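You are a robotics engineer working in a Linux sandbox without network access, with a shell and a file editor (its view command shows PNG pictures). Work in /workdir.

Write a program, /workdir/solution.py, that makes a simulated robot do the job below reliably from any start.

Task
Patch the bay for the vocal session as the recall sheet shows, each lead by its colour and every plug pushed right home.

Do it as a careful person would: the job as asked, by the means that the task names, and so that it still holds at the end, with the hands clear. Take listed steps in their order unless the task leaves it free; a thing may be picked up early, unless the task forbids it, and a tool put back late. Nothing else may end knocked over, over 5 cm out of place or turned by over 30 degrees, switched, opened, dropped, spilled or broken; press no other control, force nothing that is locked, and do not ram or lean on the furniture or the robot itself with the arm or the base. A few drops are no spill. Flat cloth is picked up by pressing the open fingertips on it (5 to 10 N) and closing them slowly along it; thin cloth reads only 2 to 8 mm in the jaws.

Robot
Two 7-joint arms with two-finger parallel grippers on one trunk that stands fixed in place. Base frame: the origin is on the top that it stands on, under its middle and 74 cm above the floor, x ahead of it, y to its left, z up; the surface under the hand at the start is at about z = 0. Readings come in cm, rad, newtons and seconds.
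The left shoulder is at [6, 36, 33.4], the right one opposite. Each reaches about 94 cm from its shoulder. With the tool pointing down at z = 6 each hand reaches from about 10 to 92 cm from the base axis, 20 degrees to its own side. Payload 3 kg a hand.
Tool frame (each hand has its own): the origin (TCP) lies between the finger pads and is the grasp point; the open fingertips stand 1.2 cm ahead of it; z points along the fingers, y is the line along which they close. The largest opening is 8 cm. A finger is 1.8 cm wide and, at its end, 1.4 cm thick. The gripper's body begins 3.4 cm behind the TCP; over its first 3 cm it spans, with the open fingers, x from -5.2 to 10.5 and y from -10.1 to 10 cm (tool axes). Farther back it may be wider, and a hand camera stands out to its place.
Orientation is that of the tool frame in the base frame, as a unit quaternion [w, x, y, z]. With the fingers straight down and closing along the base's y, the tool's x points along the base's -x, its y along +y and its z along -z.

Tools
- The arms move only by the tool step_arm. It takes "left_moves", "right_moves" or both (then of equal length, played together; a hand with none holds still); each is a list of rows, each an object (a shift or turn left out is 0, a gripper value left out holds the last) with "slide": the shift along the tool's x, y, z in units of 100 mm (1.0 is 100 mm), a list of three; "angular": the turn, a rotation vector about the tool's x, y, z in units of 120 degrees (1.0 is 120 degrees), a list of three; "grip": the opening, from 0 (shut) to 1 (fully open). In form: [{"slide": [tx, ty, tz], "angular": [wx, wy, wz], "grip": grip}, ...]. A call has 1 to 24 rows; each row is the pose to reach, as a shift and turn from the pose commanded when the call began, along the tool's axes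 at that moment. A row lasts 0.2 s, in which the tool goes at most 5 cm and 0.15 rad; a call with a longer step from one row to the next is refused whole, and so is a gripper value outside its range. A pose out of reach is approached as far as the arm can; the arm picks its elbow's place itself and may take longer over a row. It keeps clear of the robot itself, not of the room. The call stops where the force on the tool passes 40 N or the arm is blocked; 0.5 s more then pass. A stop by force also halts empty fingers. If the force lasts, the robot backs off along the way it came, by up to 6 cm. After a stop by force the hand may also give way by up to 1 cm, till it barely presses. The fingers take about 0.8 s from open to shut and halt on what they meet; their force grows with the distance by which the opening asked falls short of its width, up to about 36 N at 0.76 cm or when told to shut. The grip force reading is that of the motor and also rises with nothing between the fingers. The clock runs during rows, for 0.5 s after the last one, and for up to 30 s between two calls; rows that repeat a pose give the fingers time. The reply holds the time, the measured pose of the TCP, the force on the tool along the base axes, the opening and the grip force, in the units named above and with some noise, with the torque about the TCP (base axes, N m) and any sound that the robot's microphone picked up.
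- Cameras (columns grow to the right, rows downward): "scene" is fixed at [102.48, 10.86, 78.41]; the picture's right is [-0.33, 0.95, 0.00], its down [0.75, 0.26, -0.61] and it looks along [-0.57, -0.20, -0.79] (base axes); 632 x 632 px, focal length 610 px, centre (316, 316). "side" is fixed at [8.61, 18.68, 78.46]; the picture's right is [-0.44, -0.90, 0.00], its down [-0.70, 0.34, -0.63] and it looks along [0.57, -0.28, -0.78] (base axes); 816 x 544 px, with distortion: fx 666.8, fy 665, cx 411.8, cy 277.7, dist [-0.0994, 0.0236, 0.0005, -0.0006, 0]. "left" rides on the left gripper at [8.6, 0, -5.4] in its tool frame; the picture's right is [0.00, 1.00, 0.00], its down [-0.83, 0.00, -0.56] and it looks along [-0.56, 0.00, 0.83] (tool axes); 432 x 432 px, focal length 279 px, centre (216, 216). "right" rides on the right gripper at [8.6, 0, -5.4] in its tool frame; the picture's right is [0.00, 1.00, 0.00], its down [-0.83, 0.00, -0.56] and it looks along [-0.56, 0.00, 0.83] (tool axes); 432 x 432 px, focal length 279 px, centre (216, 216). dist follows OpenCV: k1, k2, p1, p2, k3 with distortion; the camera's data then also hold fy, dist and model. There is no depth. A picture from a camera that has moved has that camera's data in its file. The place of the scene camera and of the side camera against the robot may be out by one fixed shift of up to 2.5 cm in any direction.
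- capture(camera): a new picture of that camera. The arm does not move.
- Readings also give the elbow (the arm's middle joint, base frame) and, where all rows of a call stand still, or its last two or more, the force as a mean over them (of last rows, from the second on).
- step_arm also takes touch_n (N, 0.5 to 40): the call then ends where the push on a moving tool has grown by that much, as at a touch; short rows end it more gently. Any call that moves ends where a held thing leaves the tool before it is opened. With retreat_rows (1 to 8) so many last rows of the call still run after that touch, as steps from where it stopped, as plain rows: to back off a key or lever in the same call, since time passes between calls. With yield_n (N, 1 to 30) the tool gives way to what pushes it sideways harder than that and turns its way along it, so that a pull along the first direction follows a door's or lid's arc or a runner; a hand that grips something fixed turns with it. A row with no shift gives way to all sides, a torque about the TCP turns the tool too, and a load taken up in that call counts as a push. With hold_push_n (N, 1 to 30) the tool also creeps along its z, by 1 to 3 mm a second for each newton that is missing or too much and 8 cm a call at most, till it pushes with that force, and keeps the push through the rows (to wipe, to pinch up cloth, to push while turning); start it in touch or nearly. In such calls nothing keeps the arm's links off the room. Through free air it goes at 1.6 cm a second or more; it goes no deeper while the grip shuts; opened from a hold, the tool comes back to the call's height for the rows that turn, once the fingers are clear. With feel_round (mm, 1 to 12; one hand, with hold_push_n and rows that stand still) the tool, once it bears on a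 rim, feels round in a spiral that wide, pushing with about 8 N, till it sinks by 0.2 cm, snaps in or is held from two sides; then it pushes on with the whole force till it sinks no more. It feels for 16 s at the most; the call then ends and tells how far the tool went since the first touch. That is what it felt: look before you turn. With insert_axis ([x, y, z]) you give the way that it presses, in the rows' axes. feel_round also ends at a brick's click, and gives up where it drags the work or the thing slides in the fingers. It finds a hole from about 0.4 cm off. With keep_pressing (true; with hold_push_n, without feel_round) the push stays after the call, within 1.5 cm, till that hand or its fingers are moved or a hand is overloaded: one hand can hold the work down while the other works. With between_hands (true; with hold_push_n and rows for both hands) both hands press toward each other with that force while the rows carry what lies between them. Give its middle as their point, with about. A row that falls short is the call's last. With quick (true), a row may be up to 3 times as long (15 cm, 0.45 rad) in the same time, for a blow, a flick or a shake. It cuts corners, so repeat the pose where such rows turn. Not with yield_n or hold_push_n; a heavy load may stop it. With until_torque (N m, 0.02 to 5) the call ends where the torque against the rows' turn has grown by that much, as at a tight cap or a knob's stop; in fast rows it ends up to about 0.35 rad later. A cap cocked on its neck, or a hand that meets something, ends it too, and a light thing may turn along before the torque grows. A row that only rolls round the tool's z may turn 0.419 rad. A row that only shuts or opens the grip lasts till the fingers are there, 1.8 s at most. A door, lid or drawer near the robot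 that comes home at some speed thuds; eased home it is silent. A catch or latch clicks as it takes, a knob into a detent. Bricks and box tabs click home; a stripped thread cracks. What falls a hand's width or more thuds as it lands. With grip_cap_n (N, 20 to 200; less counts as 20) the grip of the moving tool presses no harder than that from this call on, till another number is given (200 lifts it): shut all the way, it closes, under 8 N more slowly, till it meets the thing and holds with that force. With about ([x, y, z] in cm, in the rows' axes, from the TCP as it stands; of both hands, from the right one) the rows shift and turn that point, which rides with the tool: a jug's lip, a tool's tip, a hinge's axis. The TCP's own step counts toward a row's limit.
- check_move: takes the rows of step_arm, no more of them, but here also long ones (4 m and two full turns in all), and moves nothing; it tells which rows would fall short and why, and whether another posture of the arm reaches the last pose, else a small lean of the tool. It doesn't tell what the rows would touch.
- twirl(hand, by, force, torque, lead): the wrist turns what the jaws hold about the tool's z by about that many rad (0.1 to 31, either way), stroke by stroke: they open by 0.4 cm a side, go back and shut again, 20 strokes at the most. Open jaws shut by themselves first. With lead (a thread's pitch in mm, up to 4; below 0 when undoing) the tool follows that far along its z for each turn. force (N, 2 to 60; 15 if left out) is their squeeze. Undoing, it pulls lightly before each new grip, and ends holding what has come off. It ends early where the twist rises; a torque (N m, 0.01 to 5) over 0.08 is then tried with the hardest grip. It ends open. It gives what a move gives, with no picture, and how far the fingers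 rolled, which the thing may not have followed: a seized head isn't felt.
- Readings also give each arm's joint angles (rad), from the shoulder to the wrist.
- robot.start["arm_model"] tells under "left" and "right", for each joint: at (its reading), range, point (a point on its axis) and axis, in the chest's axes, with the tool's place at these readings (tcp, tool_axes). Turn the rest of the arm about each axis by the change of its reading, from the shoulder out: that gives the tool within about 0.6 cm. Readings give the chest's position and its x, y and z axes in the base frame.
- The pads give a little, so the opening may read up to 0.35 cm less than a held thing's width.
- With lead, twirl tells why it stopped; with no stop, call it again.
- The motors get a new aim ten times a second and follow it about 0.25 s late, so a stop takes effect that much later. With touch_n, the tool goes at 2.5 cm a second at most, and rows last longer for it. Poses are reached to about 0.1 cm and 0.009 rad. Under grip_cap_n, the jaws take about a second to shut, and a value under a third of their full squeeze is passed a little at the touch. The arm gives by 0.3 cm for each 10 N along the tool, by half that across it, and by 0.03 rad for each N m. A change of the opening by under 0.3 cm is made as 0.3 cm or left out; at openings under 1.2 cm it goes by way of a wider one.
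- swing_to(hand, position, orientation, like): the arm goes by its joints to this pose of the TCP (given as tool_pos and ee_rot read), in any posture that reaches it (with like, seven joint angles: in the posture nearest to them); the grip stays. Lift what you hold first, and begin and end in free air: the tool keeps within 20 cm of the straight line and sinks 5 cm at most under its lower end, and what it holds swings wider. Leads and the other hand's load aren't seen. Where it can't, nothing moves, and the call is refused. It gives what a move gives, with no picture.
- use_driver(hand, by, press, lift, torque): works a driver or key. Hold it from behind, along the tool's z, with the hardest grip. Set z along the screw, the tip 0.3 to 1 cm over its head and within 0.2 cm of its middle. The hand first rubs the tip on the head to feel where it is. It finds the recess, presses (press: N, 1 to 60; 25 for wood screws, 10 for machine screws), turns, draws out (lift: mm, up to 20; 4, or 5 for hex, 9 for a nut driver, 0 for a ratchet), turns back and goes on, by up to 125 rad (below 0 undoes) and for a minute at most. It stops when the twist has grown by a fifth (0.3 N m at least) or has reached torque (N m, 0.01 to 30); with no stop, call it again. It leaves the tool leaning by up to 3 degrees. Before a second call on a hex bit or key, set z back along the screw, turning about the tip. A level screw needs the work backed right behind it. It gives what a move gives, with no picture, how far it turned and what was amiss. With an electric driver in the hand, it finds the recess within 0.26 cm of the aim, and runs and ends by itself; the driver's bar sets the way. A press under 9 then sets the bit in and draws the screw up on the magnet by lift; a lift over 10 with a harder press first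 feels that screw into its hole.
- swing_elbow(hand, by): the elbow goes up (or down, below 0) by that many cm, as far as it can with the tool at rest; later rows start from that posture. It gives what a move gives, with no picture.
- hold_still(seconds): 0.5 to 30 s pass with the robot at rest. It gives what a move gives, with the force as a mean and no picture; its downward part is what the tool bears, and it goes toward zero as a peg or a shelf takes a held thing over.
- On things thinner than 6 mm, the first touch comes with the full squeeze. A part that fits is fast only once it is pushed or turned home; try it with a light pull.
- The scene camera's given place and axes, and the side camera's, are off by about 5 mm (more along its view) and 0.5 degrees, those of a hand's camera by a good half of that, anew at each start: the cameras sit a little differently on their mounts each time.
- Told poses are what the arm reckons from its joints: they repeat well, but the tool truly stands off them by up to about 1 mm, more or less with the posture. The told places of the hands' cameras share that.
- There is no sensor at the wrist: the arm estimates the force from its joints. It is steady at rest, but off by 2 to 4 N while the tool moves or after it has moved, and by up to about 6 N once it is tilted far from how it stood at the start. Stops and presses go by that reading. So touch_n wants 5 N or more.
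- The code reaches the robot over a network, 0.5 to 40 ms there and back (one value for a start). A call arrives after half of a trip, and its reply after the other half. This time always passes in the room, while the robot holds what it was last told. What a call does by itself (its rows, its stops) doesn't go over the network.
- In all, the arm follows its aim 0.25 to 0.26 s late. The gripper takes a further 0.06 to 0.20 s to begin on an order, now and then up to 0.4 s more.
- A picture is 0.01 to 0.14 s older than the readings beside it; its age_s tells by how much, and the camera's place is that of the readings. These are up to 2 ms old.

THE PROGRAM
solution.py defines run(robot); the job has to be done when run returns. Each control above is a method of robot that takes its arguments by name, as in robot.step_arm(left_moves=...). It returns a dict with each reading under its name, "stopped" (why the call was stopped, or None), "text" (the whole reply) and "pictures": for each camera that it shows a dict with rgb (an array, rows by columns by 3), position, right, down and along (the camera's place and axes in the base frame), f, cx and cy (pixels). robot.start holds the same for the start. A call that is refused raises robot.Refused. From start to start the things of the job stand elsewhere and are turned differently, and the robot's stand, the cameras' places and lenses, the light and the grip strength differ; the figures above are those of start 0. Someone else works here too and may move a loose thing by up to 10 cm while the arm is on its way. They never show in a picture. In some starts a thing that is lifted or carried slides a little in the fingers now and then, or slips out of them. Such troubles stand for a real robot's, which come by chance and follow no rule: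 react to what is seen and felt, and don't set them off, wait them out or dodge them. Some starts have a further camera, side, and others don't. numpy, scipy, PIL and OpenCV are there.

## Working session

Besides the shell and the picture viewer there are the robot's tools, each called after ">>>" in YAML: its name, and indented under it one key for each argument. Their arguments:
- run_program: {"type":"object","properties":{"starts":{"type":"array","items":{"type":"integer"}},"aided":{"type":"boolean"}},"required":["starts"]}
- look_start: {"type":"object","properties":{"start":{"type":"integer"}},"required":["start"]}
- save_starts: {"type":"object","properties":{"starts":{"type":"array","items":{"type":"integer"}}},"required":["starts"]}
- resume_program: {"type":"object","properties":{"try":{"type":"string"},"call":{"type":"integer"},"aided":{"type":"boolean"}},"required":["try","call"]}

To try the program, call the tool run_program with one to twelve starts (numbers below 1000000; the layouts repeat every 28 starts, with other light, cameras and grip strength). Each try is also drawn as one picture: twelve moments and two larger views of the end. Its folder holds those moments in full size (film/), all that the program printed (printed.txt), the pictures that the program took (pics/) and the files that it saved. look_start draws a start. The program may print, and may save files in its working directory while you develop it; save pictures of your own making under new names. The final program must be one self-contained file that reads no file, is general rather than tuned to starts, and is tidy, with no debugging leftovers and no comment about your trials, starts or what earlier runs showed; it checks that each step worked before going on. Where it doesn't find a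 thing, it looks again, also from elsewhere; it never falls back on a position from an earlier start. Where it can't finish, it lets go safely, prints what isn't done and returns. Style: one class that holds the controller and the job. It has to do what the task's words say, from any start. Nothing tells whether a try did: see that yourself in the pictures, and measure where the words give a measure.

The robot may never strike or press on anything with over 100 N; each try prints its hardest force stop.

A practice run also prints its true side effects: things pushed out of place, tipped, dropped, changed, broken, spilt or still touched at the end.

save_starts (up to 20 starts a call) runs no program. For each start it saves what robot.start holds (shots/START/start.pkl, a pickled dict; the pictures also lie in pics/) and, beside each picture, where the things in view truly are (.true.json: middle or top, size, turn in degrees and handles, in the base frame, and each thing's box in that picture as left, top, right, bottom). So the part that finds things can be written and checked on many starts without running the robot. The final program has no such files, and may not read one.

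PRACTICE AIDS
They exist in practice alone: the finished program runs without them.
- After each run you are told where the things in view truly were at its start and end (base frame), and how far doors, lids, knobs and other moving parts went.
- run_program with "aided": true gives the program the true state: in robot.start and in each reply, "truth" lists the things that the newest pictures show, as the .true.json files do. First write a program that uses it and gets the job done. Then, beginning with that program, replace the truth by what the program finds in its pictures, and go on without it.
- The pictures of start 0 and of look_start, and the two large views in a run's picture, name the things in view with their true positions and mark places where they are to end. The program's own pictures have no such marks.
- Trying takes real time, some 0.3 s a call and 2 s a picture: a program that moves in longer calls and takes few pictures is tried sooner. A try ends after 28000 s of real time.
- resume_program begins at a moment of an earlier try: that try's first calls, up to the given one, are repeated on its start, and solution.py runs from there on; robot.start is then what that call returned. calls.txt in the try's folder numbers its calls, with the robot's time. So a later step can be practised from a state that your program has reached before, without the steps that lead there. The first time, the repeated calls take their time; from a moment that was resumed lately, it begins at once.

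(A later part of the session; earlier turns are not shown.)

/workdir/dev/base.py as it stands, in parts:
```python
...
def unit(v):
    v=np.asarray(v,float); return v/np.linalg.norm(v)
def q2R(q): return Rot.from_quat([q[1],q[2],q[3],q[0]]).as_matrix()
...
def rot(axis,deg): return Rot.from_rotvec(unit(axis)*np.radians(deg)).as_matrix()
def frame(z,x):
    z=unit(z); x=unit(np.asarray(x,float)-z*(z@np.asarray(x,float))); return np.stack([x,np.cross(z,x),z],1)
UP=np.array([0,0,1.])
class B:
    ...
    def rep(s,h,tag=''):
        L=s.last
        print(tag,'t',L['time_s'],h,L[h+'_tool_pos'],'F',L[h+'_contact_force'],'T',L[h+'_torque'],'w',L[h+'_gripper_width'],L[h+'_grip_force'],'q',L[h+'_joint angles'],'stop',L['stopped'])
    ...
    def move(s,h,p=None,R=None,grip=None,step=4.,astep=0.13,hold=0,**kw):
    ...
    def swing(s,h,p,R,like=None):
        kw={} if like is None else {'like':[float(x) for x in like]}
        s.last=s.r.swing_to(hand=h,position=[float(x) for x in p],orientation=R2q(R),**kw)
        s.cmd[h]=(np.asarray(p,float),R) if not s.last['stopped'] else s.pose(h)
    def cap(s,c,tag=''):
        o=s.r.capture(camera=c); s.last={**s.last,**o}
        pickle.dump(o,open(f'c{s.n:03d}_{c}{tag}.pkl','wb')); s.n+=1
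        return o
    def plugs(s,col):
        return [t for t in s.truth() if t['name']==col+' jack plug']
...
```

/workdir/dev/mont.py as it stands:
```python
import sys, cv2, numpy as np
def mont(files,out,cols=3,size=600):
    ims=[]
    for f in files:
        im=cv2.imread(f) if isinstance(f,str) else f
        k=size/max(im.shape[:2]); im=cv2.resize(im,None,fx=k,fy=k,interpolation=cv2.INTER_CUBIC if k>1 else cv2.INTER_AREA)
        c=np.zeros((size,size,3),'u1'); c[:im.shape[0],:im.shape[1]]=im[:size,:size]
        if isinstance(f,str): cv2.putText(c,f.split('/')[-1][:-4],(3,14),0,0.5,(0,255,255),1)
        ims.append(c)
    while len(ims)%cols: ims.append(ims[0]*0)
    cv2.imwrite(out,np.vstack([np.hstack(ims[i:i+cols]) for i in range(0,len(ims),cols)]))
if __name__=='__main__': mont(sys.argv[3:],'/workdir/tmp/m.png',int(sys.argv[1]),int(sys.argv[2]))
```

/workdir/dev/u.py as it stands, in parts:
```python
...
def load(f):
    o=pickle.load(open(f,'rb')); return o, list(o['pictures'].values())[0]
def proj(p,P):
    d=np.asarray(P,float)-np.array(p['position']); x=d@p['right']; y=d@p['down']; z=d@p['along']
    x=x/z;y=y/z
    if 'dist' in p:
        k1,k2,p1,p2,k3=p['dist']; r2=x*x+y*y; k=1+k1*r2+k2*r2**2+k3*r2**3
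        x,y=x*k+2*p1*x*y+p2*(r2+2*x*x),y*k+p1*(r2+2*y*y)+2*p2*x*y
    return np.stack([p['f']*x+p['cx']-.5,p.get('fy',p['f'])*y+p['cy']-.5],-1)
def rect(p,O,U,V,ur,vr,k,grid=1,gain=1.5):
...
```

View /workdir/tmp/m.png

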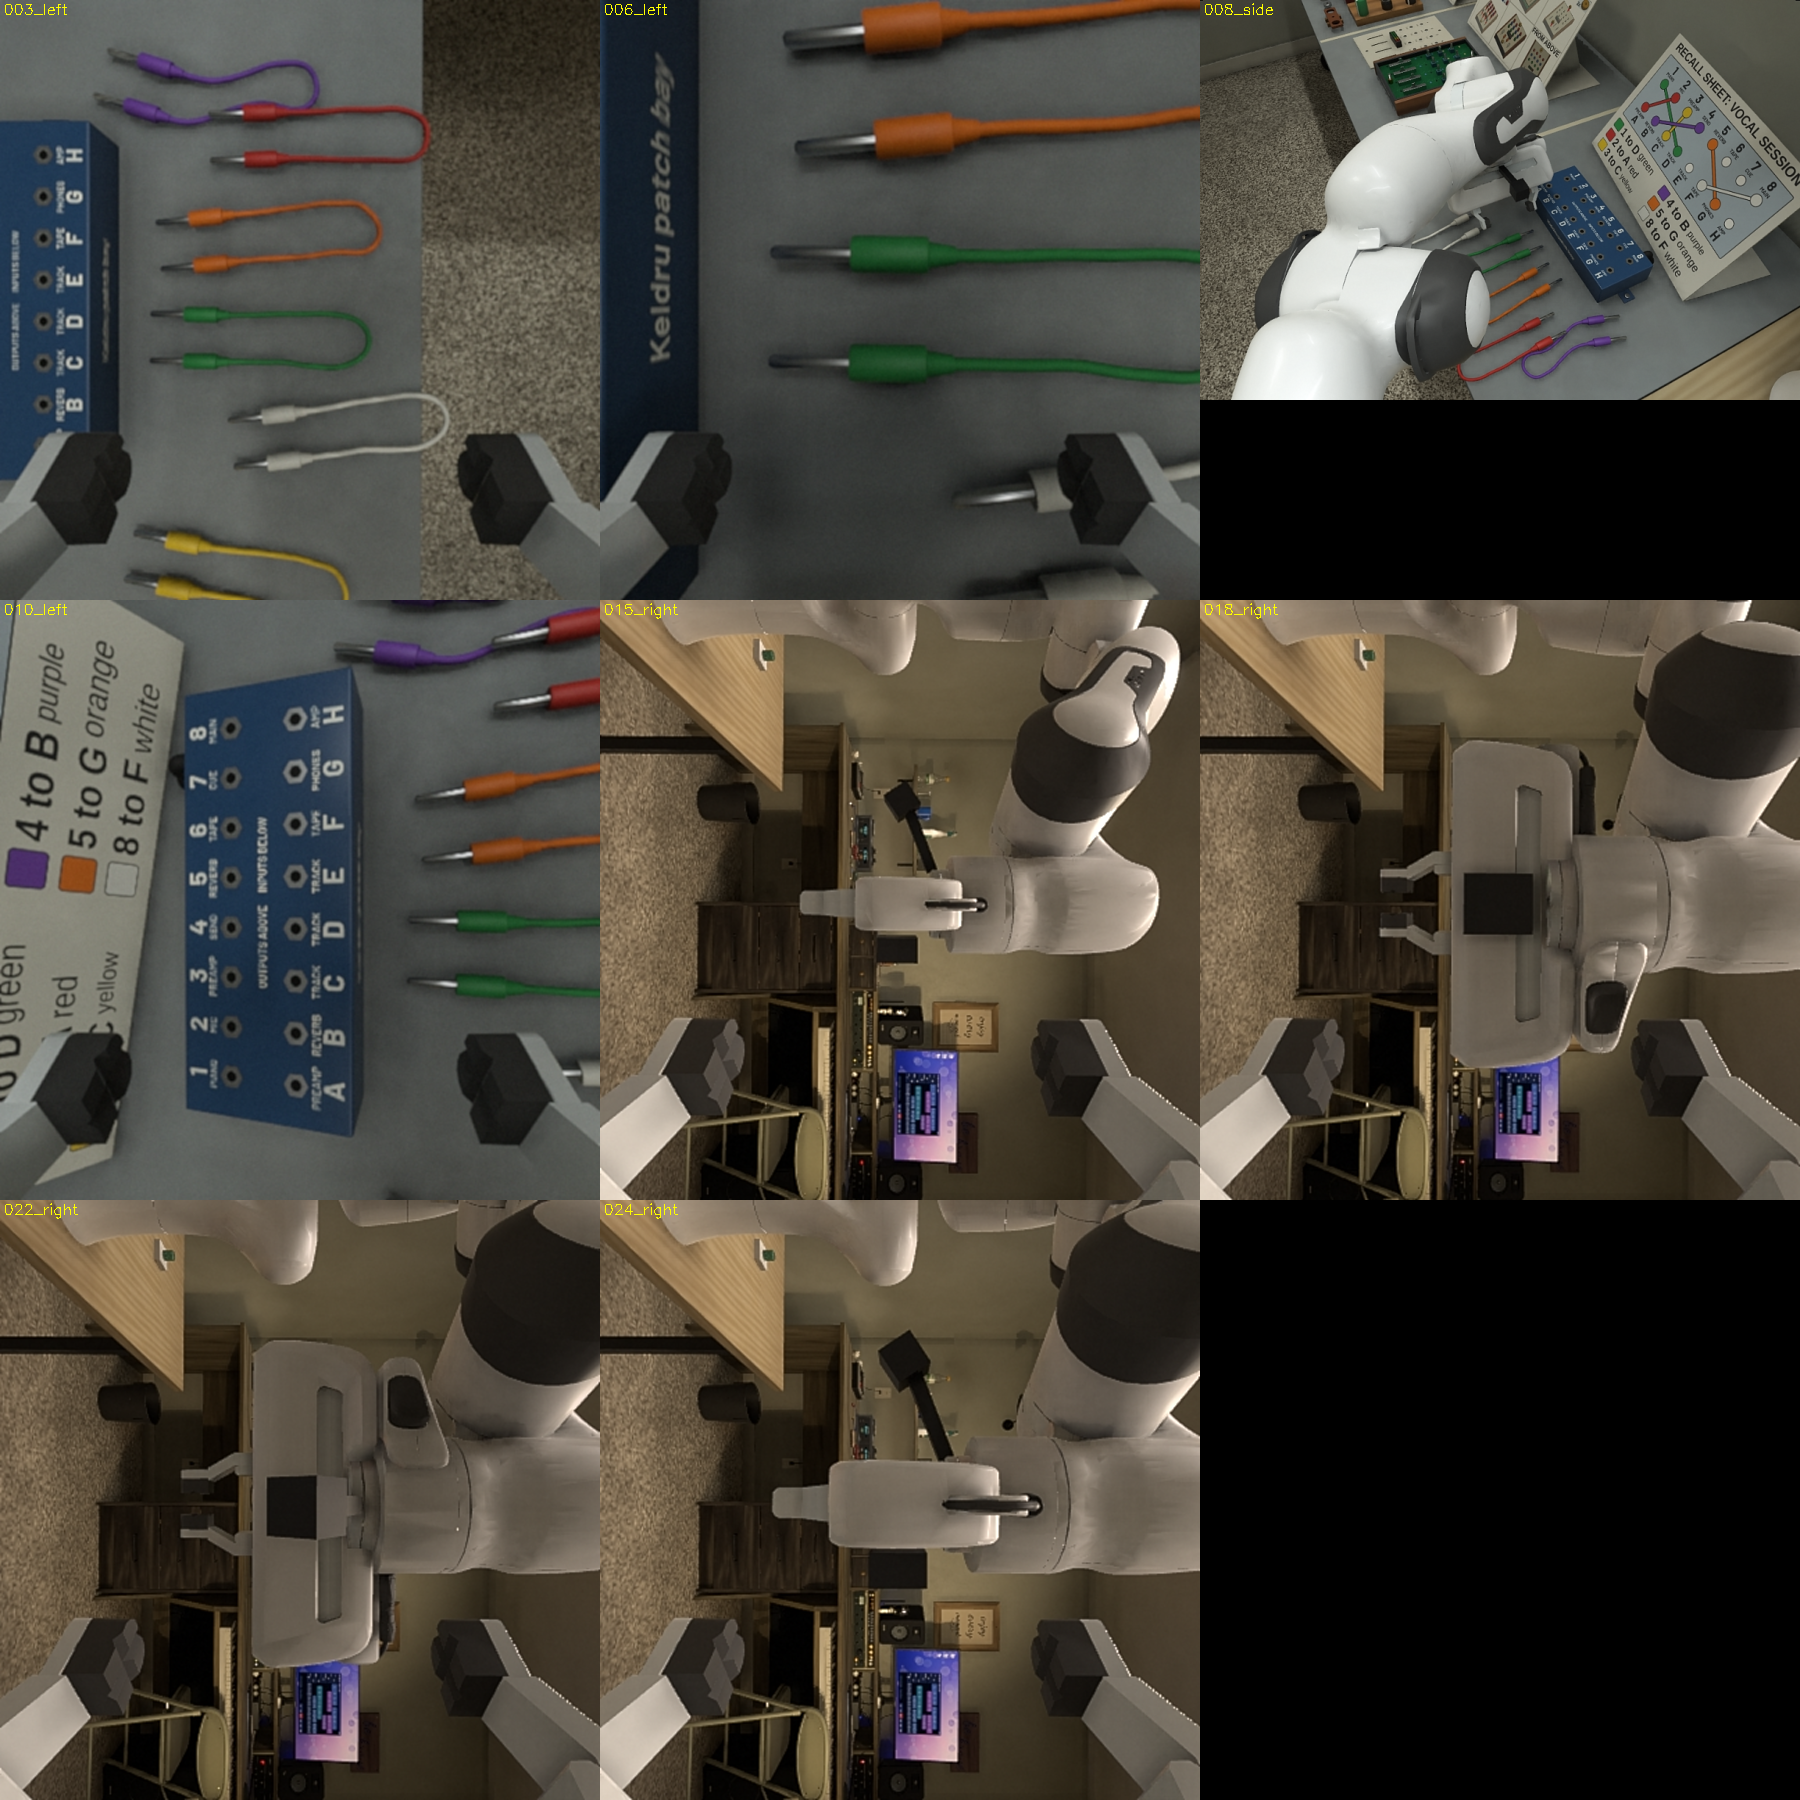

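```bash
cd /workdir/dev; sed -i "s/pickle.dump(o,open/pickle.dump(s.last,open/" base.py; python3 -c "
from u import *
d='../runs/003_start0/'
o,p=load(d+'c009_right.pkl'); print(list(o)); R=frame([0,0,-1],[-1,0,0]); T=[55,0,30]
a=rect(p,T,R[:,0],R[:,2],(-8,12),(-16,4),35,gain=2)
o,p=load(d+'c007_right.pkl'); R=frame([0,0,-1],[0,1,0])
b=rect(p,T,R[:,1],R[:,2],(-8,12),(-16,4),35,gain=2)
o,p=load(d+'c001_left.pkl')
c=rect(p,[53.2,-9.2,0.7],np.array([0,1,0]),np.array([1,0,0]),(-5,5),(-3,7),70,gain=2)
o,p=load(d+'c004_left.pkl')
e=rect(p,[0,0,4.5],np.array([0,1,0]),np.array([1,0,0]),(-35,-3),(35,67),700/32,gain=2)
mont([a,b,c,e],'../tmp/m.png',2,700)
"
```

```text
['stopped', 'text', 'taken', 'truth', 'pictures']
```

View /workdir/tmp/m.png

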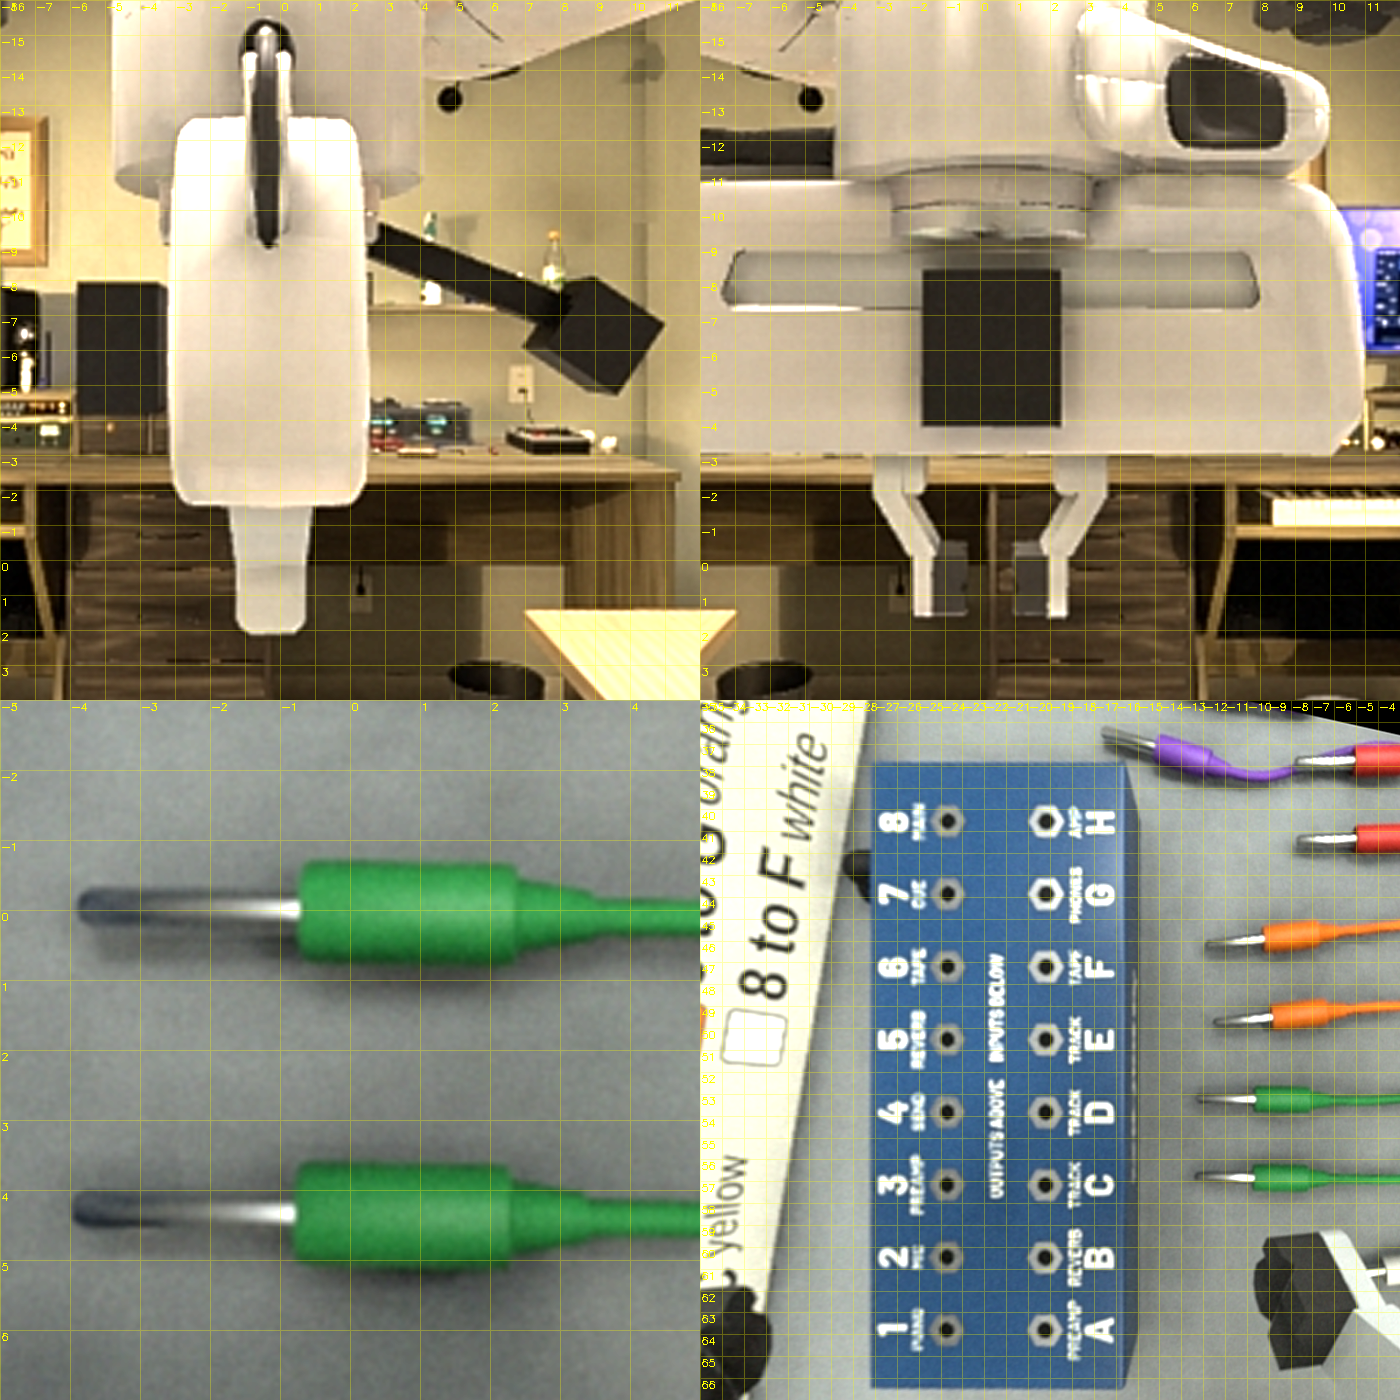

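```bash
cd /workdir/dev; cat > kin.py <<'E'
from base import *
class Arm:
    def __init__(s,m,chest):
        s.at=np.array(m['at']); s.lo,s.hi=np.array(m['range']).T
        s.pt=np.array(m['point'])+chest; s.ax=np.array([unit(a) for a in m['axis']])
        s.tcp=np.array(m['tcp'])+chest; s.R=np.array(m['tool_axes']).T
        s.K=np.array([[[0,-a[2],a[1]],[a[2],0,-a[0]],[-a[1],a[0],0]] for a in s.ax]); s.K2=s.K@s.K
    def fk(s,q):
        d=q-s.at
        Rs=np.eye(3)+np.sin(d)[:,None,None]*s.K+(1-np.cos(d))[:,None,None]*s.K2
        R=np.eye(3); t=np.zeros(3); P=np.zeros((7,3)); A=np.zeros((7,3))
        for i in range(7):
            P[i]=R@s.pt[i]+t; A[i]=R@s.ax[i]
            R=R@Rs[i]; t=P[i]-R@s.pt[i]
        return R@s.tcp+t,R@s.R,P,A
    def ik(s,p,R,q,it=60,center=0.1):
        q=np.array(q,float); mid=(s.lo+s.hi)/2; half=(s.hi-s.lo)/2
        for k in range(it):
            t,Rr,P,A=s.fk(q)
            e=np.r_[(p-t)/30,Rot.from_matrix(R@Rr.T).as_rotvec()]
            J=np.vstack([np.cross(A,t-P).T/30,A.T])
            Ji=J.T@np.linalg.inv(J@J.T+1e-3*np.eye(6))
            u=(q-mid)/half
            dq=Ji@e
            if k<it-8: dq+=(np.eye(7)-Ji@J)@(-center*(u+6*u**5))
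            q=np.clip(q+dq*min(1,0.4/max(1e-9,abs(dq).max())),s.lo,s.hi)
        return q,np.linalg.norm(e),np.minimum(q-s.lo,s.hi-q).min()
E
python3 -c "
from kin import *
s=pickle.load(open('../shots/0/start.pkl','rb'))
rng=np.random.default_rng(0)
for h in('left','right'):
  A=Arm(s['arm_model'][h],np.array(s['chest position']))
  def best(p,R):
    out=[]
    for k in range(8):
        q0=A.at.copy(); q0[6]=[-3,-1.5,0,1.5][k%4]
        if k>3: q0+=rng.normal(0,.6,7)
        q,e,m=A.ik(np.array(p,float),R,q0)
        if e<2e-3: out.append((m,q))
    return max(out,key=lambda a:a[0]) if out else None
  for p in([78,-15,1.5],[55,-8,1.5],[30,-10,1.5],[30,3,1.5]):
    for yaw in(-30,0,30):
        print(h,'pick',p,yaw,best(p,rot(UP,yaw)@frame([0,-1,-1],UP)))
  for p in([63,-24,7],[40,-24,7]):
    for yaw in(-30,0,30):
        print(h,'ins',p,yaw,best(p,rot(UP,yaw)@frame([0,-1,-1],-UP)))
"
```

```text
left pick [78, -15, 1.5] -30 None
left pick [78, -15, 1.5] 0 None
left pick [78, -15, 1.5] 30 (np.float64(0.03117201018715665), array([ 0.65,  1.58, -0.13,  0.51,  0.96,  0.46,  2.05]))
left pick [55, -8, 1.5] -30 (np.float64(0.8511665375035803), array([0.49, 0.88, 0.1 , 1.67, 1.01, 0.87, 0.82]))
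left pick [55, -8, 1.5] 0 (np.float64(0.9151422589568271), array([0.43, 0.81, 0.27, 1.83, 1.48, 0.44, 0.78]))
left pick [55, -8, 1.5] 30 (np.float64(0.5132812853865527), array([ 0.81,  0.79, -0.06,  1.8 ,  2.35,  0.32,  0.6 ]))
left pick [30, -10, 1.5] -30 (np.float64(0.7918014158124307), array([0.59, 0.61, 0.38, 2.25, 1.55, 0.51, 0.45]))
left pick [30, -10, 1.5] 0 (np.float64(0.46958937697109615), array([0.91, 0.55, 0.13, 2.28, 2.39, 0.49, 0.23]))
left pick [30, -10, 1.5] 30 (np.float64(0.09927150894337311), array([-0.05,  0.96,  0.92,  2.34, -2.76,  0.66, -1.1 ]))
left pick [30, 3, 1.5] -30 (np.float64(0.5160569805188726), array([0.41, 0.47, 0.33, 2.52, 1.54, 0.63, 0.26]))
left pick [30, 3, 1.5] 0 (np.float64(0.4573386638023931), array([0.47, 0.43, 0.32, 2.58, 2.3 , 0.59, 0.03]))
left pick [30, 3, 1.5] 30 None
left ins [63, -24, 7] -30 None
left ins [63, -24, 7] 0 (np.float64(0.5938650267566594), array([ 0.5 ,  1.13,  0.4 ,  1.21,  0.67,  0.44, -1.53]))
left ins [63, -24, 7] 30 (np.float64(0.5696017011848878), array([ 0.69,  1.1 ,  0.26,  1.3 ,  0.81, -0.01, -1.13]))
left ins [40, -24, 7] -30 (np.float64(0.8600602099999226), array([ 0.43,  0.87,  0.62,  1.79,  0.74,  0.44, -1.95]))
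left ins [40, -24, 7] 0 (np.float64(0.8602339403232157), array([ 0.93,  0.73,  0.16,  1.79,  1.79,  0.28, -2.26]))
left ins [40, -24, 7] 30 (np.float64(0.5149995801434875), array([ 1.77,  0.93, -0.69,  1.77,  2.35,  0.28, -1.81]))
right pick [78, -15, 1.5] -30 None
right pick [78, -15, 1.5] 0 None
right pick [78, -15, 1.5] 30 (np.float64(0.607035835087828), array([ 0.48,  1.12, -0.08,  1.21, -0.91,  0.97, -1.05]))
right pick [55, -8, 1.5] -30 (np.float64(0.7587033859676432), array([ 0.62,  0.97, -0.  ,  1.42, -0.3 ,  1.5 , -0.29]))
right pick [55, -8, 1.5] 0 (np.float64(0.878138311253218), array([ 0.7 ,  0.85, -0.01,  1.67, -0.61,  1.25, -0.49]))
right pick [55, -8, 1.5] 30 (np.float64(0.9980839631953383), array([ 0.66,  0.73,  0.04,  1.93, -1.03,  0.98, -0.58]))
right pick [30, -10, 1.5] -30 (np.float64(0.7729468398395611), array([ 0.63,  0.56,  0.23,  2.26, -0.27,  1.13,  0.05]))
right pick [30, -10, 1.5] 0 (np.float64(0.7034092846769999), array([ 0.66,  0.54,  0.31,  2.33, -0.63,  1.11, -0.05]))
right pick [30, -10, 1.5] 30 (np.float64(0.5761868443925686), array([ 0.62,  0.51,  0.42,  2.46, -1.05,  1.06, -0.12]))
right pick [30, 3, 1.5] -30 (np.float64(0.983634657953915), array([ 0.95,  0.74,  0.08,  1.86, -0.07,  1.33,  0.03]))
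right pick [30, 3, 1.5] 0 (np.float64(1.0004562128426475), array([ 0.92,  0.73,  0.22,  1.92, -0.46,  1.3 , -0.11]))
right pick [30, 3, 1.5] 30 (np.float64(0.9579011712590586), array([ 0.91,  0.67,  0.31,  2.08, -0.84,  1.19, -0.25]))
right ins [63, -24, 7] -30 (np.float64(0.2858840788159491), array([-0.19,  1.03,  0.76,  1.46, -0.98,  1.74, -3.36]))
right ins [63, -24, 7] 0 (np.float64(0.3798775067271891), array([ 1.41,  1.31, -1.15,  1.84,  0.5 ,  1.02,  1.7 ]))
right ins [63, -24, 7] 30 (np.float64(0.4906398670658101), array([ 1.52,  1.24, -1.1 ,  2.12,  0.57,  0.47,  1.28]))
right ins [40, -24, 7] -30 (np.float64(0.6604407134336152), array([-0.54,  0.73,  1.03,  2.3 , -0.89,  1.49, -2.99]))
right ins [40, -24, 7] 0 (np.float64(0.4197331281639092), array([-0.48,  0.61,  1.04,  2.46, -1.15,  1.39, -3.23]))
right ins [40, -24, 7] 30 (np.float64(0.3336198371626131), array([-0.86, -1.25,  2.04,  2.7 ,  1.01,  0.58,  1.25]))
```

```bash
cd /workdir/dev; cat > b2.py <<'E'
class C(B):
    def __init__(s,robot):
        super().__init__(robot)
        st=robot.start
        m=st['arm_model'] if 'arm_model' in st else None
        s.arm={h:Arm(m[h],np.array([0,0,33.4])) for h in('left','right')}
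    def q(s,h): return np.array(s.last[h+'_joint angles'])
    def sw(s,h,p,R,q0=None):
        q,e,m=s.arm[h].ik(np.array(p,float),R,s.q(h) if q0 is None else q0)
        print('swing',h,q,round(e,4),round(m,2)); s.swing(h,p,R,q); s.rep(h)
    def still(s,t=0.5): s.last={**s.last,**s.r.hold_still(seconds=t)}
    def campose(s,pos,target,xdir):
        R=frame(np.array(target,float)-pos,xdir)@rot([0,1,0],34.2)
        return np.array(pos)-R@np.array([8.6,0,-5.4]),R
    def shots(s,*cs,col=None):
        s.still()
        for c in cs: s.cap(c)
        if col: print('   ',[(t['centre'],t.get('yaw'),t.get('tilt')) for t in s.plugs(col)])
D=frame([0,0,-1],[-1,0,0])
E
cat > e2.py <<'E'
def run(robot):
    b=C(robot); t=time.time()
    b.move('right',[30,-40,40],D)
    for pos in([52,-12,25],[46,-20,25],[58,-20,25]):
        b.move('left',*b.campose(pos,[53,-22,4],[-1,0,0])); b.shots('left')
    b.move('left',[55,0,25],D)
    b.sw('right',*b.campose([25,-14,17],[55,-16,7],[0,0,1]))
    R=frame([0,-1,-1],UP); P=np.array([57.2,-9.2+1.2,1.6])
    b.sw('left',P+[0,0,12],R,[0.43, 0.81, 0.27, 1.83, 1.48, 0.44, 0.78])
    b.move('left',P+[0,0,2],grip=2.6); b.shots('left','right'); b.rep('left')
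    b.move('left',P,touch_n=8); b.rep('left')
    b.move('left',grip=0); b.rep('left'); b.shots('left','right',col='green')
    b.move('left',P+[0,0,10]); b.rep('left'); b.shots('left','right',col='green')
    b.move('left',R=R@rot(UP,90),astep=.3); b.rep('left'); b.shots('right','scene',col='green')
    b.move('left',R=R@rot(UP,180),astep=.3); b.rep('left'); b.shots('left','right','scene',col='green')
    b.move('left',P+[0,0,20]); b.rep('left'); b.shots('right','scene',col='green')
    b.move('left',P+[0,0,34]); b.rep('left'); b.shots('right','scene',col='green')
    print(time.time()-t)
E
cat > mk.sh <<'E'
cd /workdir/dev; cat base.py kin.py b2.py $@ | grep -v '^from base' > ../solution.py
E
sh mk.sh e2.py; python3 -c "
from kin import *
s=pickle.load(open('../shots/0/start.pkl','rb'))
A=Arm(s['arm_model']['left'],np.array(s['chest position']))
R=frame([0,-1,-1],UP); P=np.array([57.2,-9.2+1.2,11.6]);q=[0.43, 0.81, 0.27, 1.83, 1.48, 0.44, 0.78]
for a in(0,45,90,135,180):
    q,e,m=A.ik(P,R@rot(UP,a),q);print(q,e)
A=Arm(s['arm_model']['right'],np.array(s['chest position']))
for xd in(UP,-UP):
  pos=np.array([25,-14,17.]);R=frame(np.array([55,-16,7])-pos,xd)@rot([0,1,0],34.2);P=pos-R@[8.6,0,-5.4];print(P,R[:,2])
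  for j in(-3,0,2):
    q=A.at.copy();q[6]=j;print(A.ik(P,R,q))
"
```

```text
[0.5  0.6  0.16 1.89 1.33 0.55 1.03] 7.234654016855713e-16
[0.42 0.61 0.26 1.9  1.28 0.51 0.26] 6.301689162355769e-16
[ 0.37  0.62  0.31  1.9   1.24  0.48 -0.51] 7.69872360443517e-16
[ 0.31  0.63  0.38  1.91  1.2   0.45 -1.28] 8.475027126818926e-16
[ 0.2   0.66  0.5   1.92  1.11  0.39 -2.02] 7.115044932116062e-16
[ 32.52 -14.5   10.2 ] [ 0.96 -0.06  0.27]
(array([-0.56, -1.16,  2.35,  2.71, -1.12,  0.96,  0.1 ]), np.float64(9.227341809113846e-16), np.float64(0.32275321406624835))
(array([ 1.28,  0.71,  0.09,  2.68, -1.64,  1.93,  0.25]), np.float64(9.844916179223047e-16), np.float64(0.3598539908292202))
(array([ 1.05, -1.73, -2.86,  2.75, -1.77, -0.58,  0.93]), np.float64(1.377000700859257), np.float64(0.0))
[ 35.09 -14.67  17.93] [ 0.61 -0.04 -0.79]
(array([ 1.08,  0.07,  0.11,  2.81,  1.62, -0.58, -0.45]), np.float64(0.060418588113575936), np.float64(0.0))
(array([-0.33, -0.88,  1.66,  2.93,  1.45,  0.23,  0.04]), np.float64(1.1528294634006008e-14), np.float64(0.10379518281097466))
(array([-0.33, -0.86,  1.66,  2.93,  1.44,  0.21,  0.05]), np.float64(1.4424377342947056e-14), np.float64(0.10272719552755571))
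```

```bash
cd /workdir/dev; sed -i "s/b.sw('right',\*b.campose(\[25,-14,17\],\[55,-16,7\],\[0,0,1\]))/b.sw('right',*b.campose([30,-27,28],[57,-10,8],[-1,0,0]))/" e2.py; sh mk.sh e2.py
```

```text
(no output)
```

>>> run_program:
  starts: [0]
  aided: true

```text
start 0: the program ran to its end; ended at 35 s after 43 calls; force stops 0; side effects: pb green a is still touched; picture: runs/004_start0/film.png
truly, at the start (base frame, cm): green jack lead middle [55.4, 0.6, 0.4]; green jack plug middle [57.2, -9.2, 0.7], turned 179.0 degrees; green jack plug middle [53.2, -9.2, 0.7], turned 179.0 degrees; red jack lead middle [37.6, 5.6, 0.4]; red jack plug middle [39.9, -4.1, 0.7], turned -178.0 degrees; red jack plug middle [36.0, -4.2, 0.7], turned -178.0 degrees; yellow jack lead middle [76.4, -1.5, 0.4]; yellow jack plug middle [76.5, -11.5, 0.7], turned 169.0 degrees; yellow jack plug middle [72.6, -10.7, 0.7], turned 169.0 degrees; purple jack lead middle [33.9, -4.1, 0.3]; purple jack plug middle [35.4, -14.2, 0.7], turned 163.0 degrees; purple jack plug middle [31.6, -13.0, 0.7], turned 163.0 degrees; orange jack lead middle [46.0, 1.2, 0.4]; orange jack plug middle [49.0, -8.3, 0.7], turned -174.0 degrees; orange jack plug middle [45.0, -8.8, 0.7], turned -174.0 degrees; white jack lead middle [62.8, 7.4, 0.4]
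truly, at the end (base frame, cm): green jack lead middle [63.3, -9.9, 37.5]; green jack plug middle [57.2, -8.9, 34.3], turned -1.0 degrees; green jack plug middle [62.3, -9.7, 24.6], turned -4.0 degrees; red jack lead middle [37.6, 5.6, 0.4]; red jack plug middle [39.9, -4.1, 0.7], turned -178.0 degrees; red jack plug middle [36.0, -4.2, 0.7], turned -178.0 degrees; yellow jack lead middle [76.4, -1.5, 0.4]; yellow jack plug middle [76.5, -11.5, 0.7], turned 169.0 degrees; yellow jack plug middle [72.6, -10.7, 0.7], turned 169.0 degrees; purple jack lead middle [33.9, -4.1, 0.3]; purple jack plug middle [35.4, -14.2, 0.7], turned 163.0 degrees; purple jack plug middle [31.6, -13.0, 0.7], turned 163.0 degrees; orange jack lead middle [46.0, 1.2, 0.4]; orange jack plug middle [49.0, -8.3, 0.7], turned -174.0 degrees; orange jack plug middle [45.0, -8.8, 0.7], turned -174.0 degrees; white jack lead middle [62.8, 7.4, 0.4]
fell short
swing right [-0.09 -0.59  0.22  2.93  1.17  0.86 -0.66] 0.0 0.11
 t 14.7 right [39.55, -24.72, 25.28] F [0.8, 0.4, 1.5] T [-0.38, 0.02, 0.16] w 8.0 0.1 q [-0.079, -0.586, 0.206, 2.927, 1.162, 0.852, -0.658] stop None
swing left [0.52 0.56 0.14 1.91 1.3  0.56 1.08] 0.0 1.0
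 t 17.2 left [57.26, -8.01, 13.61] F [0.2, -1.6, 0.9] T [0.17, 0.1, 0.24] w 8.0 0.1 q [0.499, 0.562, 0.159, 1.908, 1.288, 0.56, 1.084] stop None
 t 19.4 left [57.22, -7.99, 3.57] F [1.5, -1.3, 1.6] T [0.3, 0.17, 0.1] w 2.61 0.2 q [0.469, 0.789, 0.202, 1.799, 1.407, 0.501, 0.888] stop None
 t 20.8 left [57.21, -7.98, 1.63] F [1.1, -1.1, 1.4] T [0.36, 0.14, 0.1] w 2.61 0.2 q [0.466, 0.836, 0.209, 1.772, 1.424, 0.492, 0.855] stop None
 t 21.7 left [57.21, -7.98, 1.62] F [1.1, -1.0, 1.2] T [0.34, 0.14, 0.1] w 1.26 35.4 q [0.466, 0.836, 0.208, 1.772, 1.424, 0.492, 0.855] stop None
    [([57.2, -9.2, 0.7], -180.0, 90), ([53.2, -9.2, 0.7], 179.0, 90)]
 t 24.0 left [57.2, -8.01, 11.6] F [1.4, -2.1, 0.8] T [0.3, 0.13, 0.1] w 1.26 35.9 q [0.478, 0.604, 0.188, 1.894, 1.311, 0.534, 1.044] stop None
    [([57.2, -9.2, 10.7], -180.0, 90), ([52.8, -9.3, 0.9], 165.0, 78)]
 t 26.8 left [57.24, -8.01, 11.64] F [0.1, -1.5, 1.1] T [0.27, 0.05, 0.06] w 1.25 35.6 q [0.391, 0.614, 0.288, 1.899, 1.25, 0.49, -0.496] stop None
    [([57.0, -9.1, 10.5], 89.0, 60), ([57.7, -6.7, 1.8], 62.0, 61)]
 t 29.6 left [57.15, -7.98, 11.6] F [0.8, -1.2, 0.8] T [0.33, 0.08, 0.14] w 1.25 35.9 q [0.264, 0.641, 0.435, 1.911, 1.18, 0.426, -2.054] stop None
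    [([57.1, -8.9, 10.4], -1.0, 1), ([62.6, -9.4, 3.4], -3.0, 10)]
 t 31.8 left [57.2, -7.92, 21.64] F [0.4, -0.7, -0.1] T [0.22, 0.14, -0.01] w 1.25 35.6 q [0.272, 0.424, 0.401, 1.965, 1.045, 0.534, -1.829] stop None
    [([57.2, -8.9, 20.4], -1.0, 1), ([62.2, -9.6, 11.6], -4.0, 12)]
 t 34.1 left [57.18, -7.98, 35.62] F [1.2, -0.7, -0.4] T [0.22, 0.06, 0.07] w 1.25 35.5 q [0.269, 0.209, 0.368, 1.915, 0.874, 0.735, -1.541] stop None
    [([57.2, -8.9, 34.3], -1.0, 1), ([62.3, -9.7, 24.6], -4.0, 12)]
32.98750853538513
```

```bash
cd /workdir; ls runs/004_start0/pics/*.png | grep -v 000_ | xargs -n1 basename | tr '\n' ' '; python3 dev/mont.py 4 450 $(ls runs/004_start0/pics/*.png | grep -v 000_ | tail -n 16)
```

```text
005_left.png 008_left.png 011_left.png 019_left.png 020_right.png 024_left.png 025_right.png 029_left.png 030_right.png 033_right.png 034_scene.png 037_left.png 038_right.png 039_scene.png 042_right.png 043_scene.png 046_right.png 047_scene.png 
```

View /workdir/tmp/m.png

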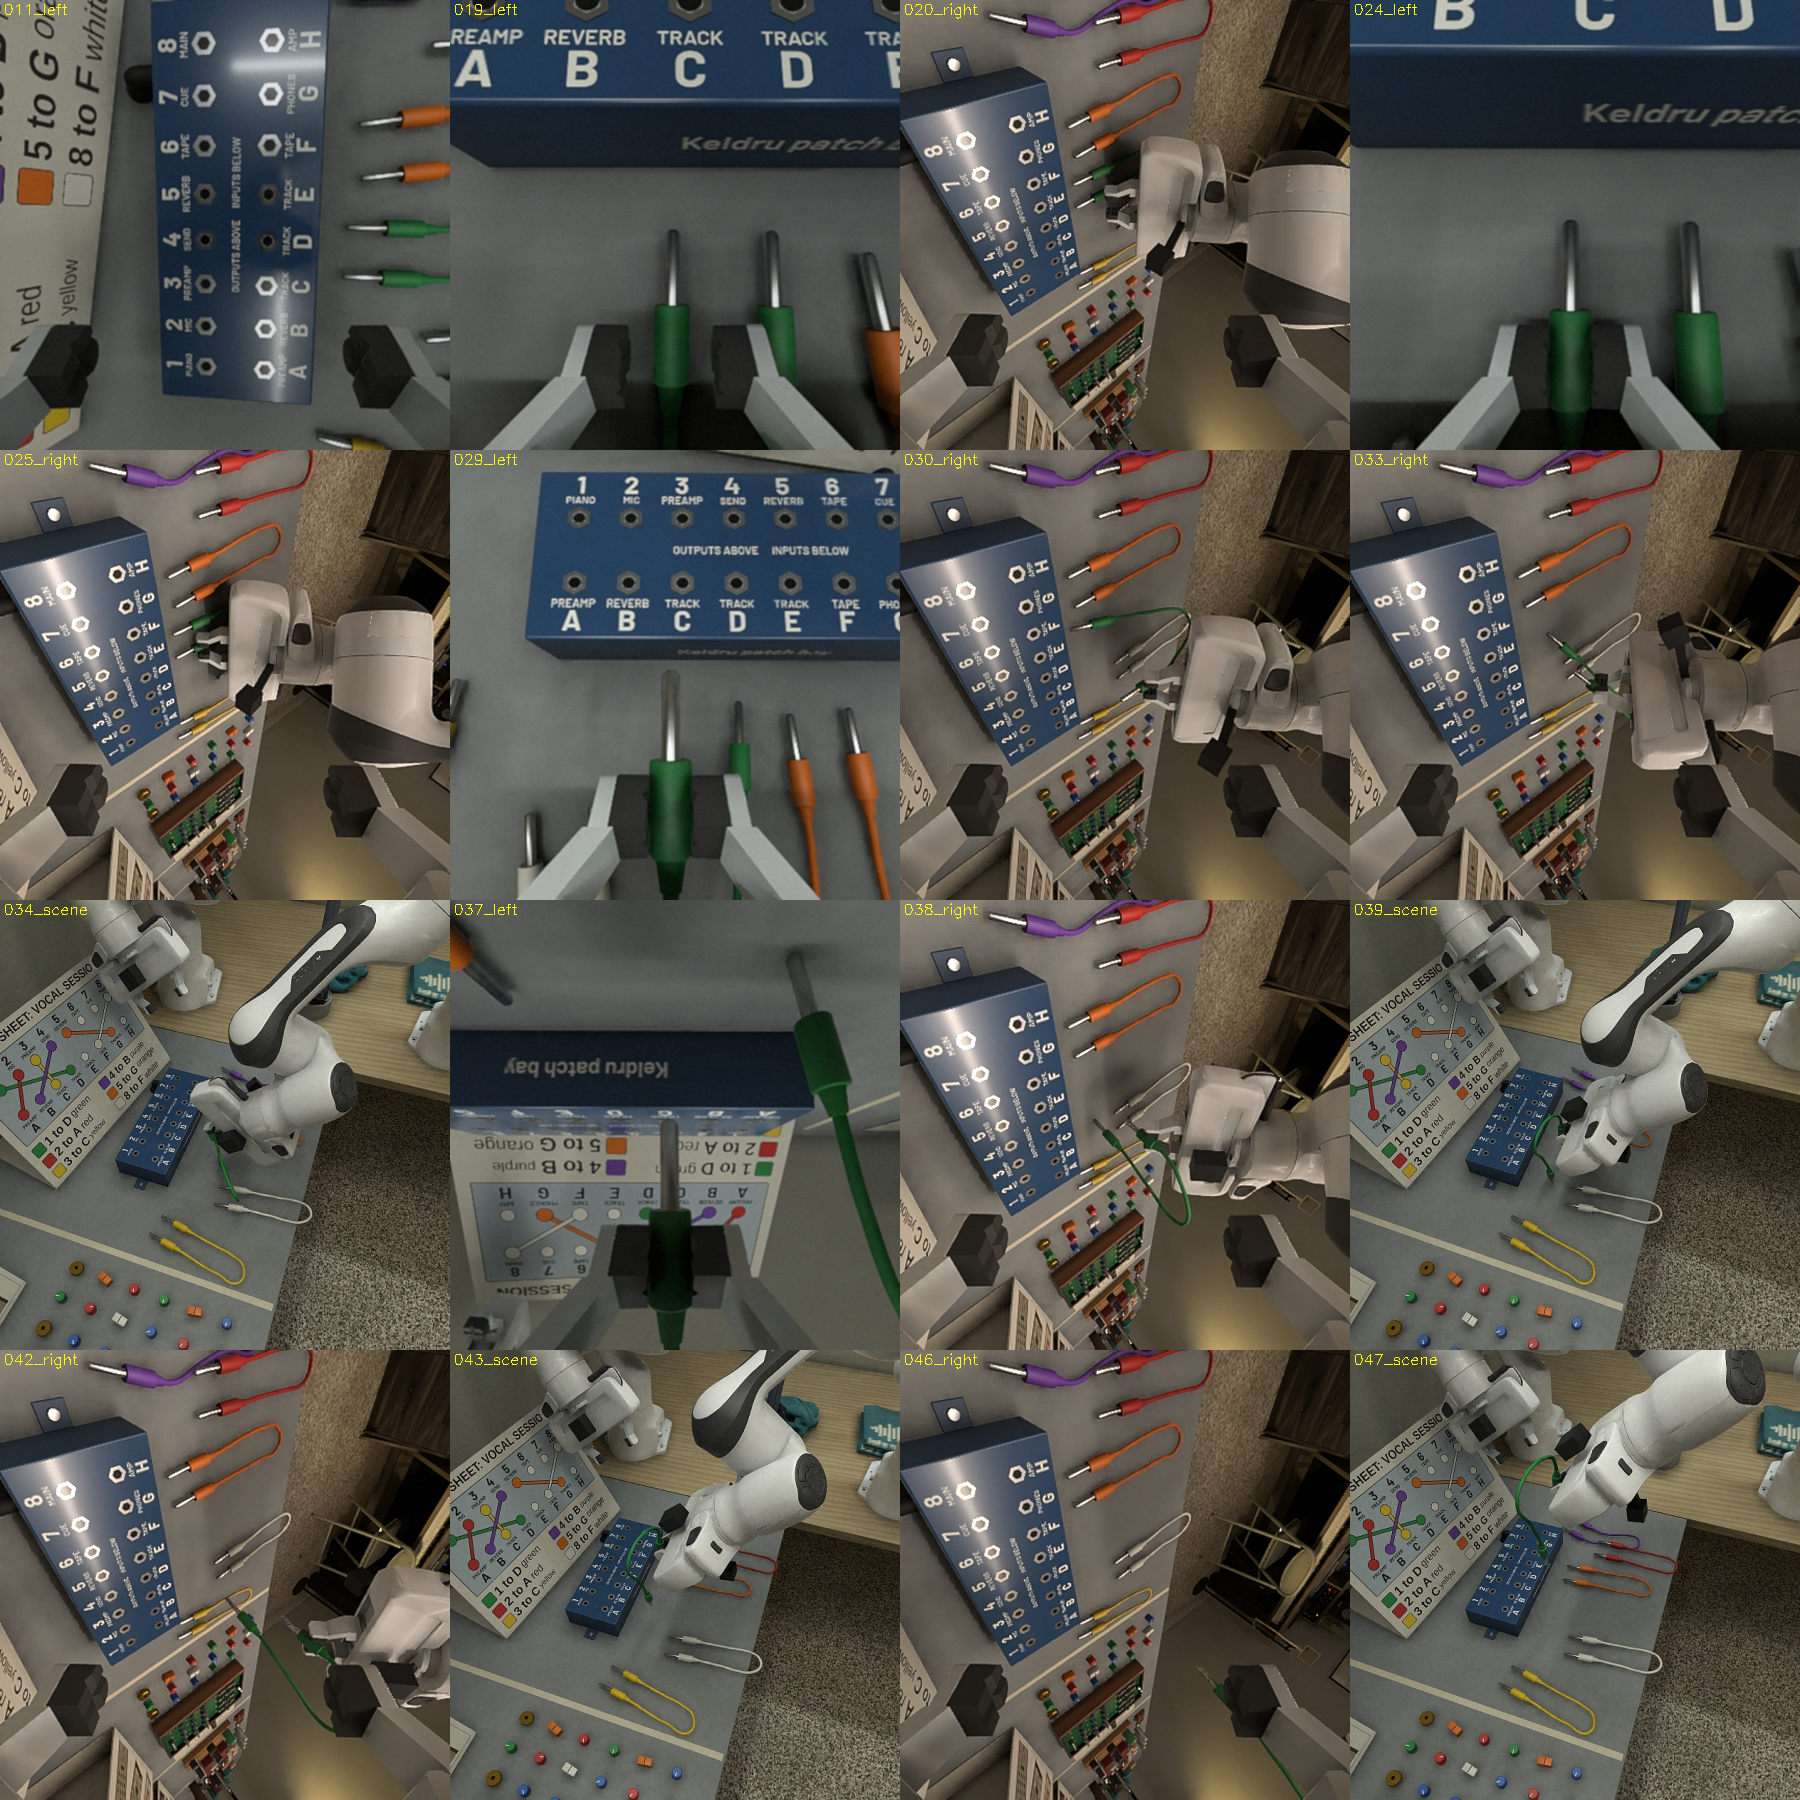

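```bash
cd /workdir/dev; cat > t1.py <<'E'
from u import *
from scipy.optimize import least_squares
d='../runs/004_start0/'
pics=[load(d+f)[1] for f in('c000_left.pkl','c001_left.pkl','c002_left.pkl','c007_left.pkl')]
def holes(p,z=4.5):
    out={}
    for i in range(8):
        for j in range(2):
            c=np.array([63.7-3.3*i,-23.7+4.5*j,z])
            for it in range(3):
                r=0.9 if it==0 else 0.5
                a,b=np.meshgrid(np.arange(-r,r+.01,.03),np.arange(-r,r+.01,.03))
                P=c+np.stack([a,b,a*0],-1); uv=proj(p,P).astype('f4')
                g=cv2.remap(p['rgb'].max(2).astype('f4'),uv,None,cv2.INTER_LINEAR)
                if uv.min()<0 or uv.max()>431: break
                gb=cv2.GaussianBlur(g,(0,0),4)
                w=np.clip((gb.min()+np.percentile(g,70))/2-g,0,None)*(a*a+b*b<r*r)
                if it==0: w=(gb==gb.min())*1.
                c=c+[(w*a).sum()/w.sum(),(w*b).sum()/w.sum(),0]
            else: out[i,j]=proj(p,c)
    return out
H=[holes(p) for p in pics]
def res(x,cal):
    r=[]
    for p,h in zip(pics,H):
        q=dict(p)
        if cal:
            M=np.stack([p['right'],p['down'],p['along']],1); q['position']=p['position']+M@x[6:9]; M=M@Rot.from_rotvec(x[9:12]).as_matrix()
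            q['right'],q['down'],q['along']=M.T
        for (i,j),uv in h.items():
            r+=list(proj(q,x[:3]+rot(UP,x[3])@[-i*x[4],j*x[5],0])-uv)
    if cal: r+=list(x[6:9]/.3*.3)+list(x[9:12]/.005*.3)
    return np.array(r)
for cal in(0,1):
    s=least_squares(res,[63.7,-23.7,4.5,0,3.3,4.5]+[0]*6*cal,args=(cal,),loss='cauchy',f_scale=.5)
    print(np.round(s.x,4).tolist(),np.median(abs(s.fun)),len(s.fun)); print(np.sqrt(np.diag(np.linalg.inv(s.jac.T@s.jac))).round(4)*.2)
o,p=load(d+'c007_left.pkl'); print(p['position'].tolist(),p['right'].tolist(),o['left_tool_pos'],o['left_ee_rot'])
for f in sorted(glob.glob(d+'c*left.pkl')):
    o,p=load(f); R=q2R(o['left_ee_rot']); print((R.T@(p['position']-o['left_tool_pos'])).round(3).tolist(),(R.T@p['along']).round(4).tolist(),(R.T@p['right']).round(4).tolist())
E
python3 t1.py
```

```text
[63.4947, -23.3368, 5.1282, -0.1888, 3.2531, 4.4109] 0.18383062574541498 122
[0.01 0.01 0.01 0.02 0.   0.01]
[62.9785, -23.1662, 5.0012, -0.0657, 3.1194, 4.2241, 0.089, -0.1382, 0.9737, -0.0017, 0.0006, -0.0019] 0.05958698838272625 128
[0.09 0.05 0.02 0.14 0.02 0.03 0.04 0.02 0.14 0.   0.   0.  ]
[57.29, -10.28, 21.48] [-1.0, -0.0006, 0.0015] [57.21, -8.0, 11.58] [0.271, 0.654, -0.653, 0.27]
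[8.554, 0.008, -5.416] [-0.563, 0.0015, 0.8265] [-0.0021, 1.0, -0.0033]
[8.552, -0.02, -5.403] [-0.5628, 0.0012, 0.8267] [-0.0004, 1.0, -0.0017]
[8.539, -0.005, -5.415] [-0.5624, -0.0001, 0.8268] [-0.0005, 1.0, -0.0002]
[8.603, -0.052, -5.362] [-0.5633, -0.0015, 0.8263] [-0.0009, 1.0, 0.0012]
[8.617, -0.025, -5.361] [-0.5628, -0.0019, 0.8265] [-0.0031, 1.0, 0.0001]
[8.61, -0.06, -5.392] [-0.5629, -0.0003, 0.8265] [-0.0004, 1.0, 0.0001]
[8.641, 0.053, -5.369] [-0.5629, -0.0004, 0.8264] [-0.0015, 1.0, -0.0006]
```

```bash
cd /workdir/dev; cat > e3.py <<'E'
def run(robot):
    b=C(robot); t=time.time()
    b.move('right',[30,-40,45],D)
    for pos,xd in(([50,-12,28],[-1,0,0]),([45,-16,18],[-1,.5,0]),([58,-12,30],[-1,-1,0]),([52,-14,22],[0,-1,0]),([52,-10,40],[0,-1,0]),([50,-2,22],[0,-1,0]),([48,-14,26],[-1,1,0]),([48,-8,26],[0,1,0])):
        b.move('left',*b.campose(pos,[52,-21,5],xd)); b.rep('left'); b.shots('left')
    b.move('left',*b.campose([52,-5,35],[52,-38,15],[-1,0,0])); b.rep('left'); b.shots('left')
    b.move('left',*b.campose([62,-2,30],[52,-38,15],[-1,0,0])); b.rep('left'); b.shots('left')
    b.move('left',[45,30,35],D)
    b.shots('scene','side')
    for pos,xd in(([50,-18,30],[-1,0,0]),([48,-12,24],[-1,.5,0]),([52,-10,30],[0,1,0]),([56,-16,30],[-1,-1,0]),([52,-18,22],[0,-1,0]),([52,-10,40],[0,-1,0]),([50,-8,22],[0,-1,0])):
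        b.move('right',*b.campose(pos,[52,-21,5],xd)); b.rep('right'); b.shots('right')
    print(time.time()-t)
E
sh mk.sh e3.py
```

```text
(no output)
```

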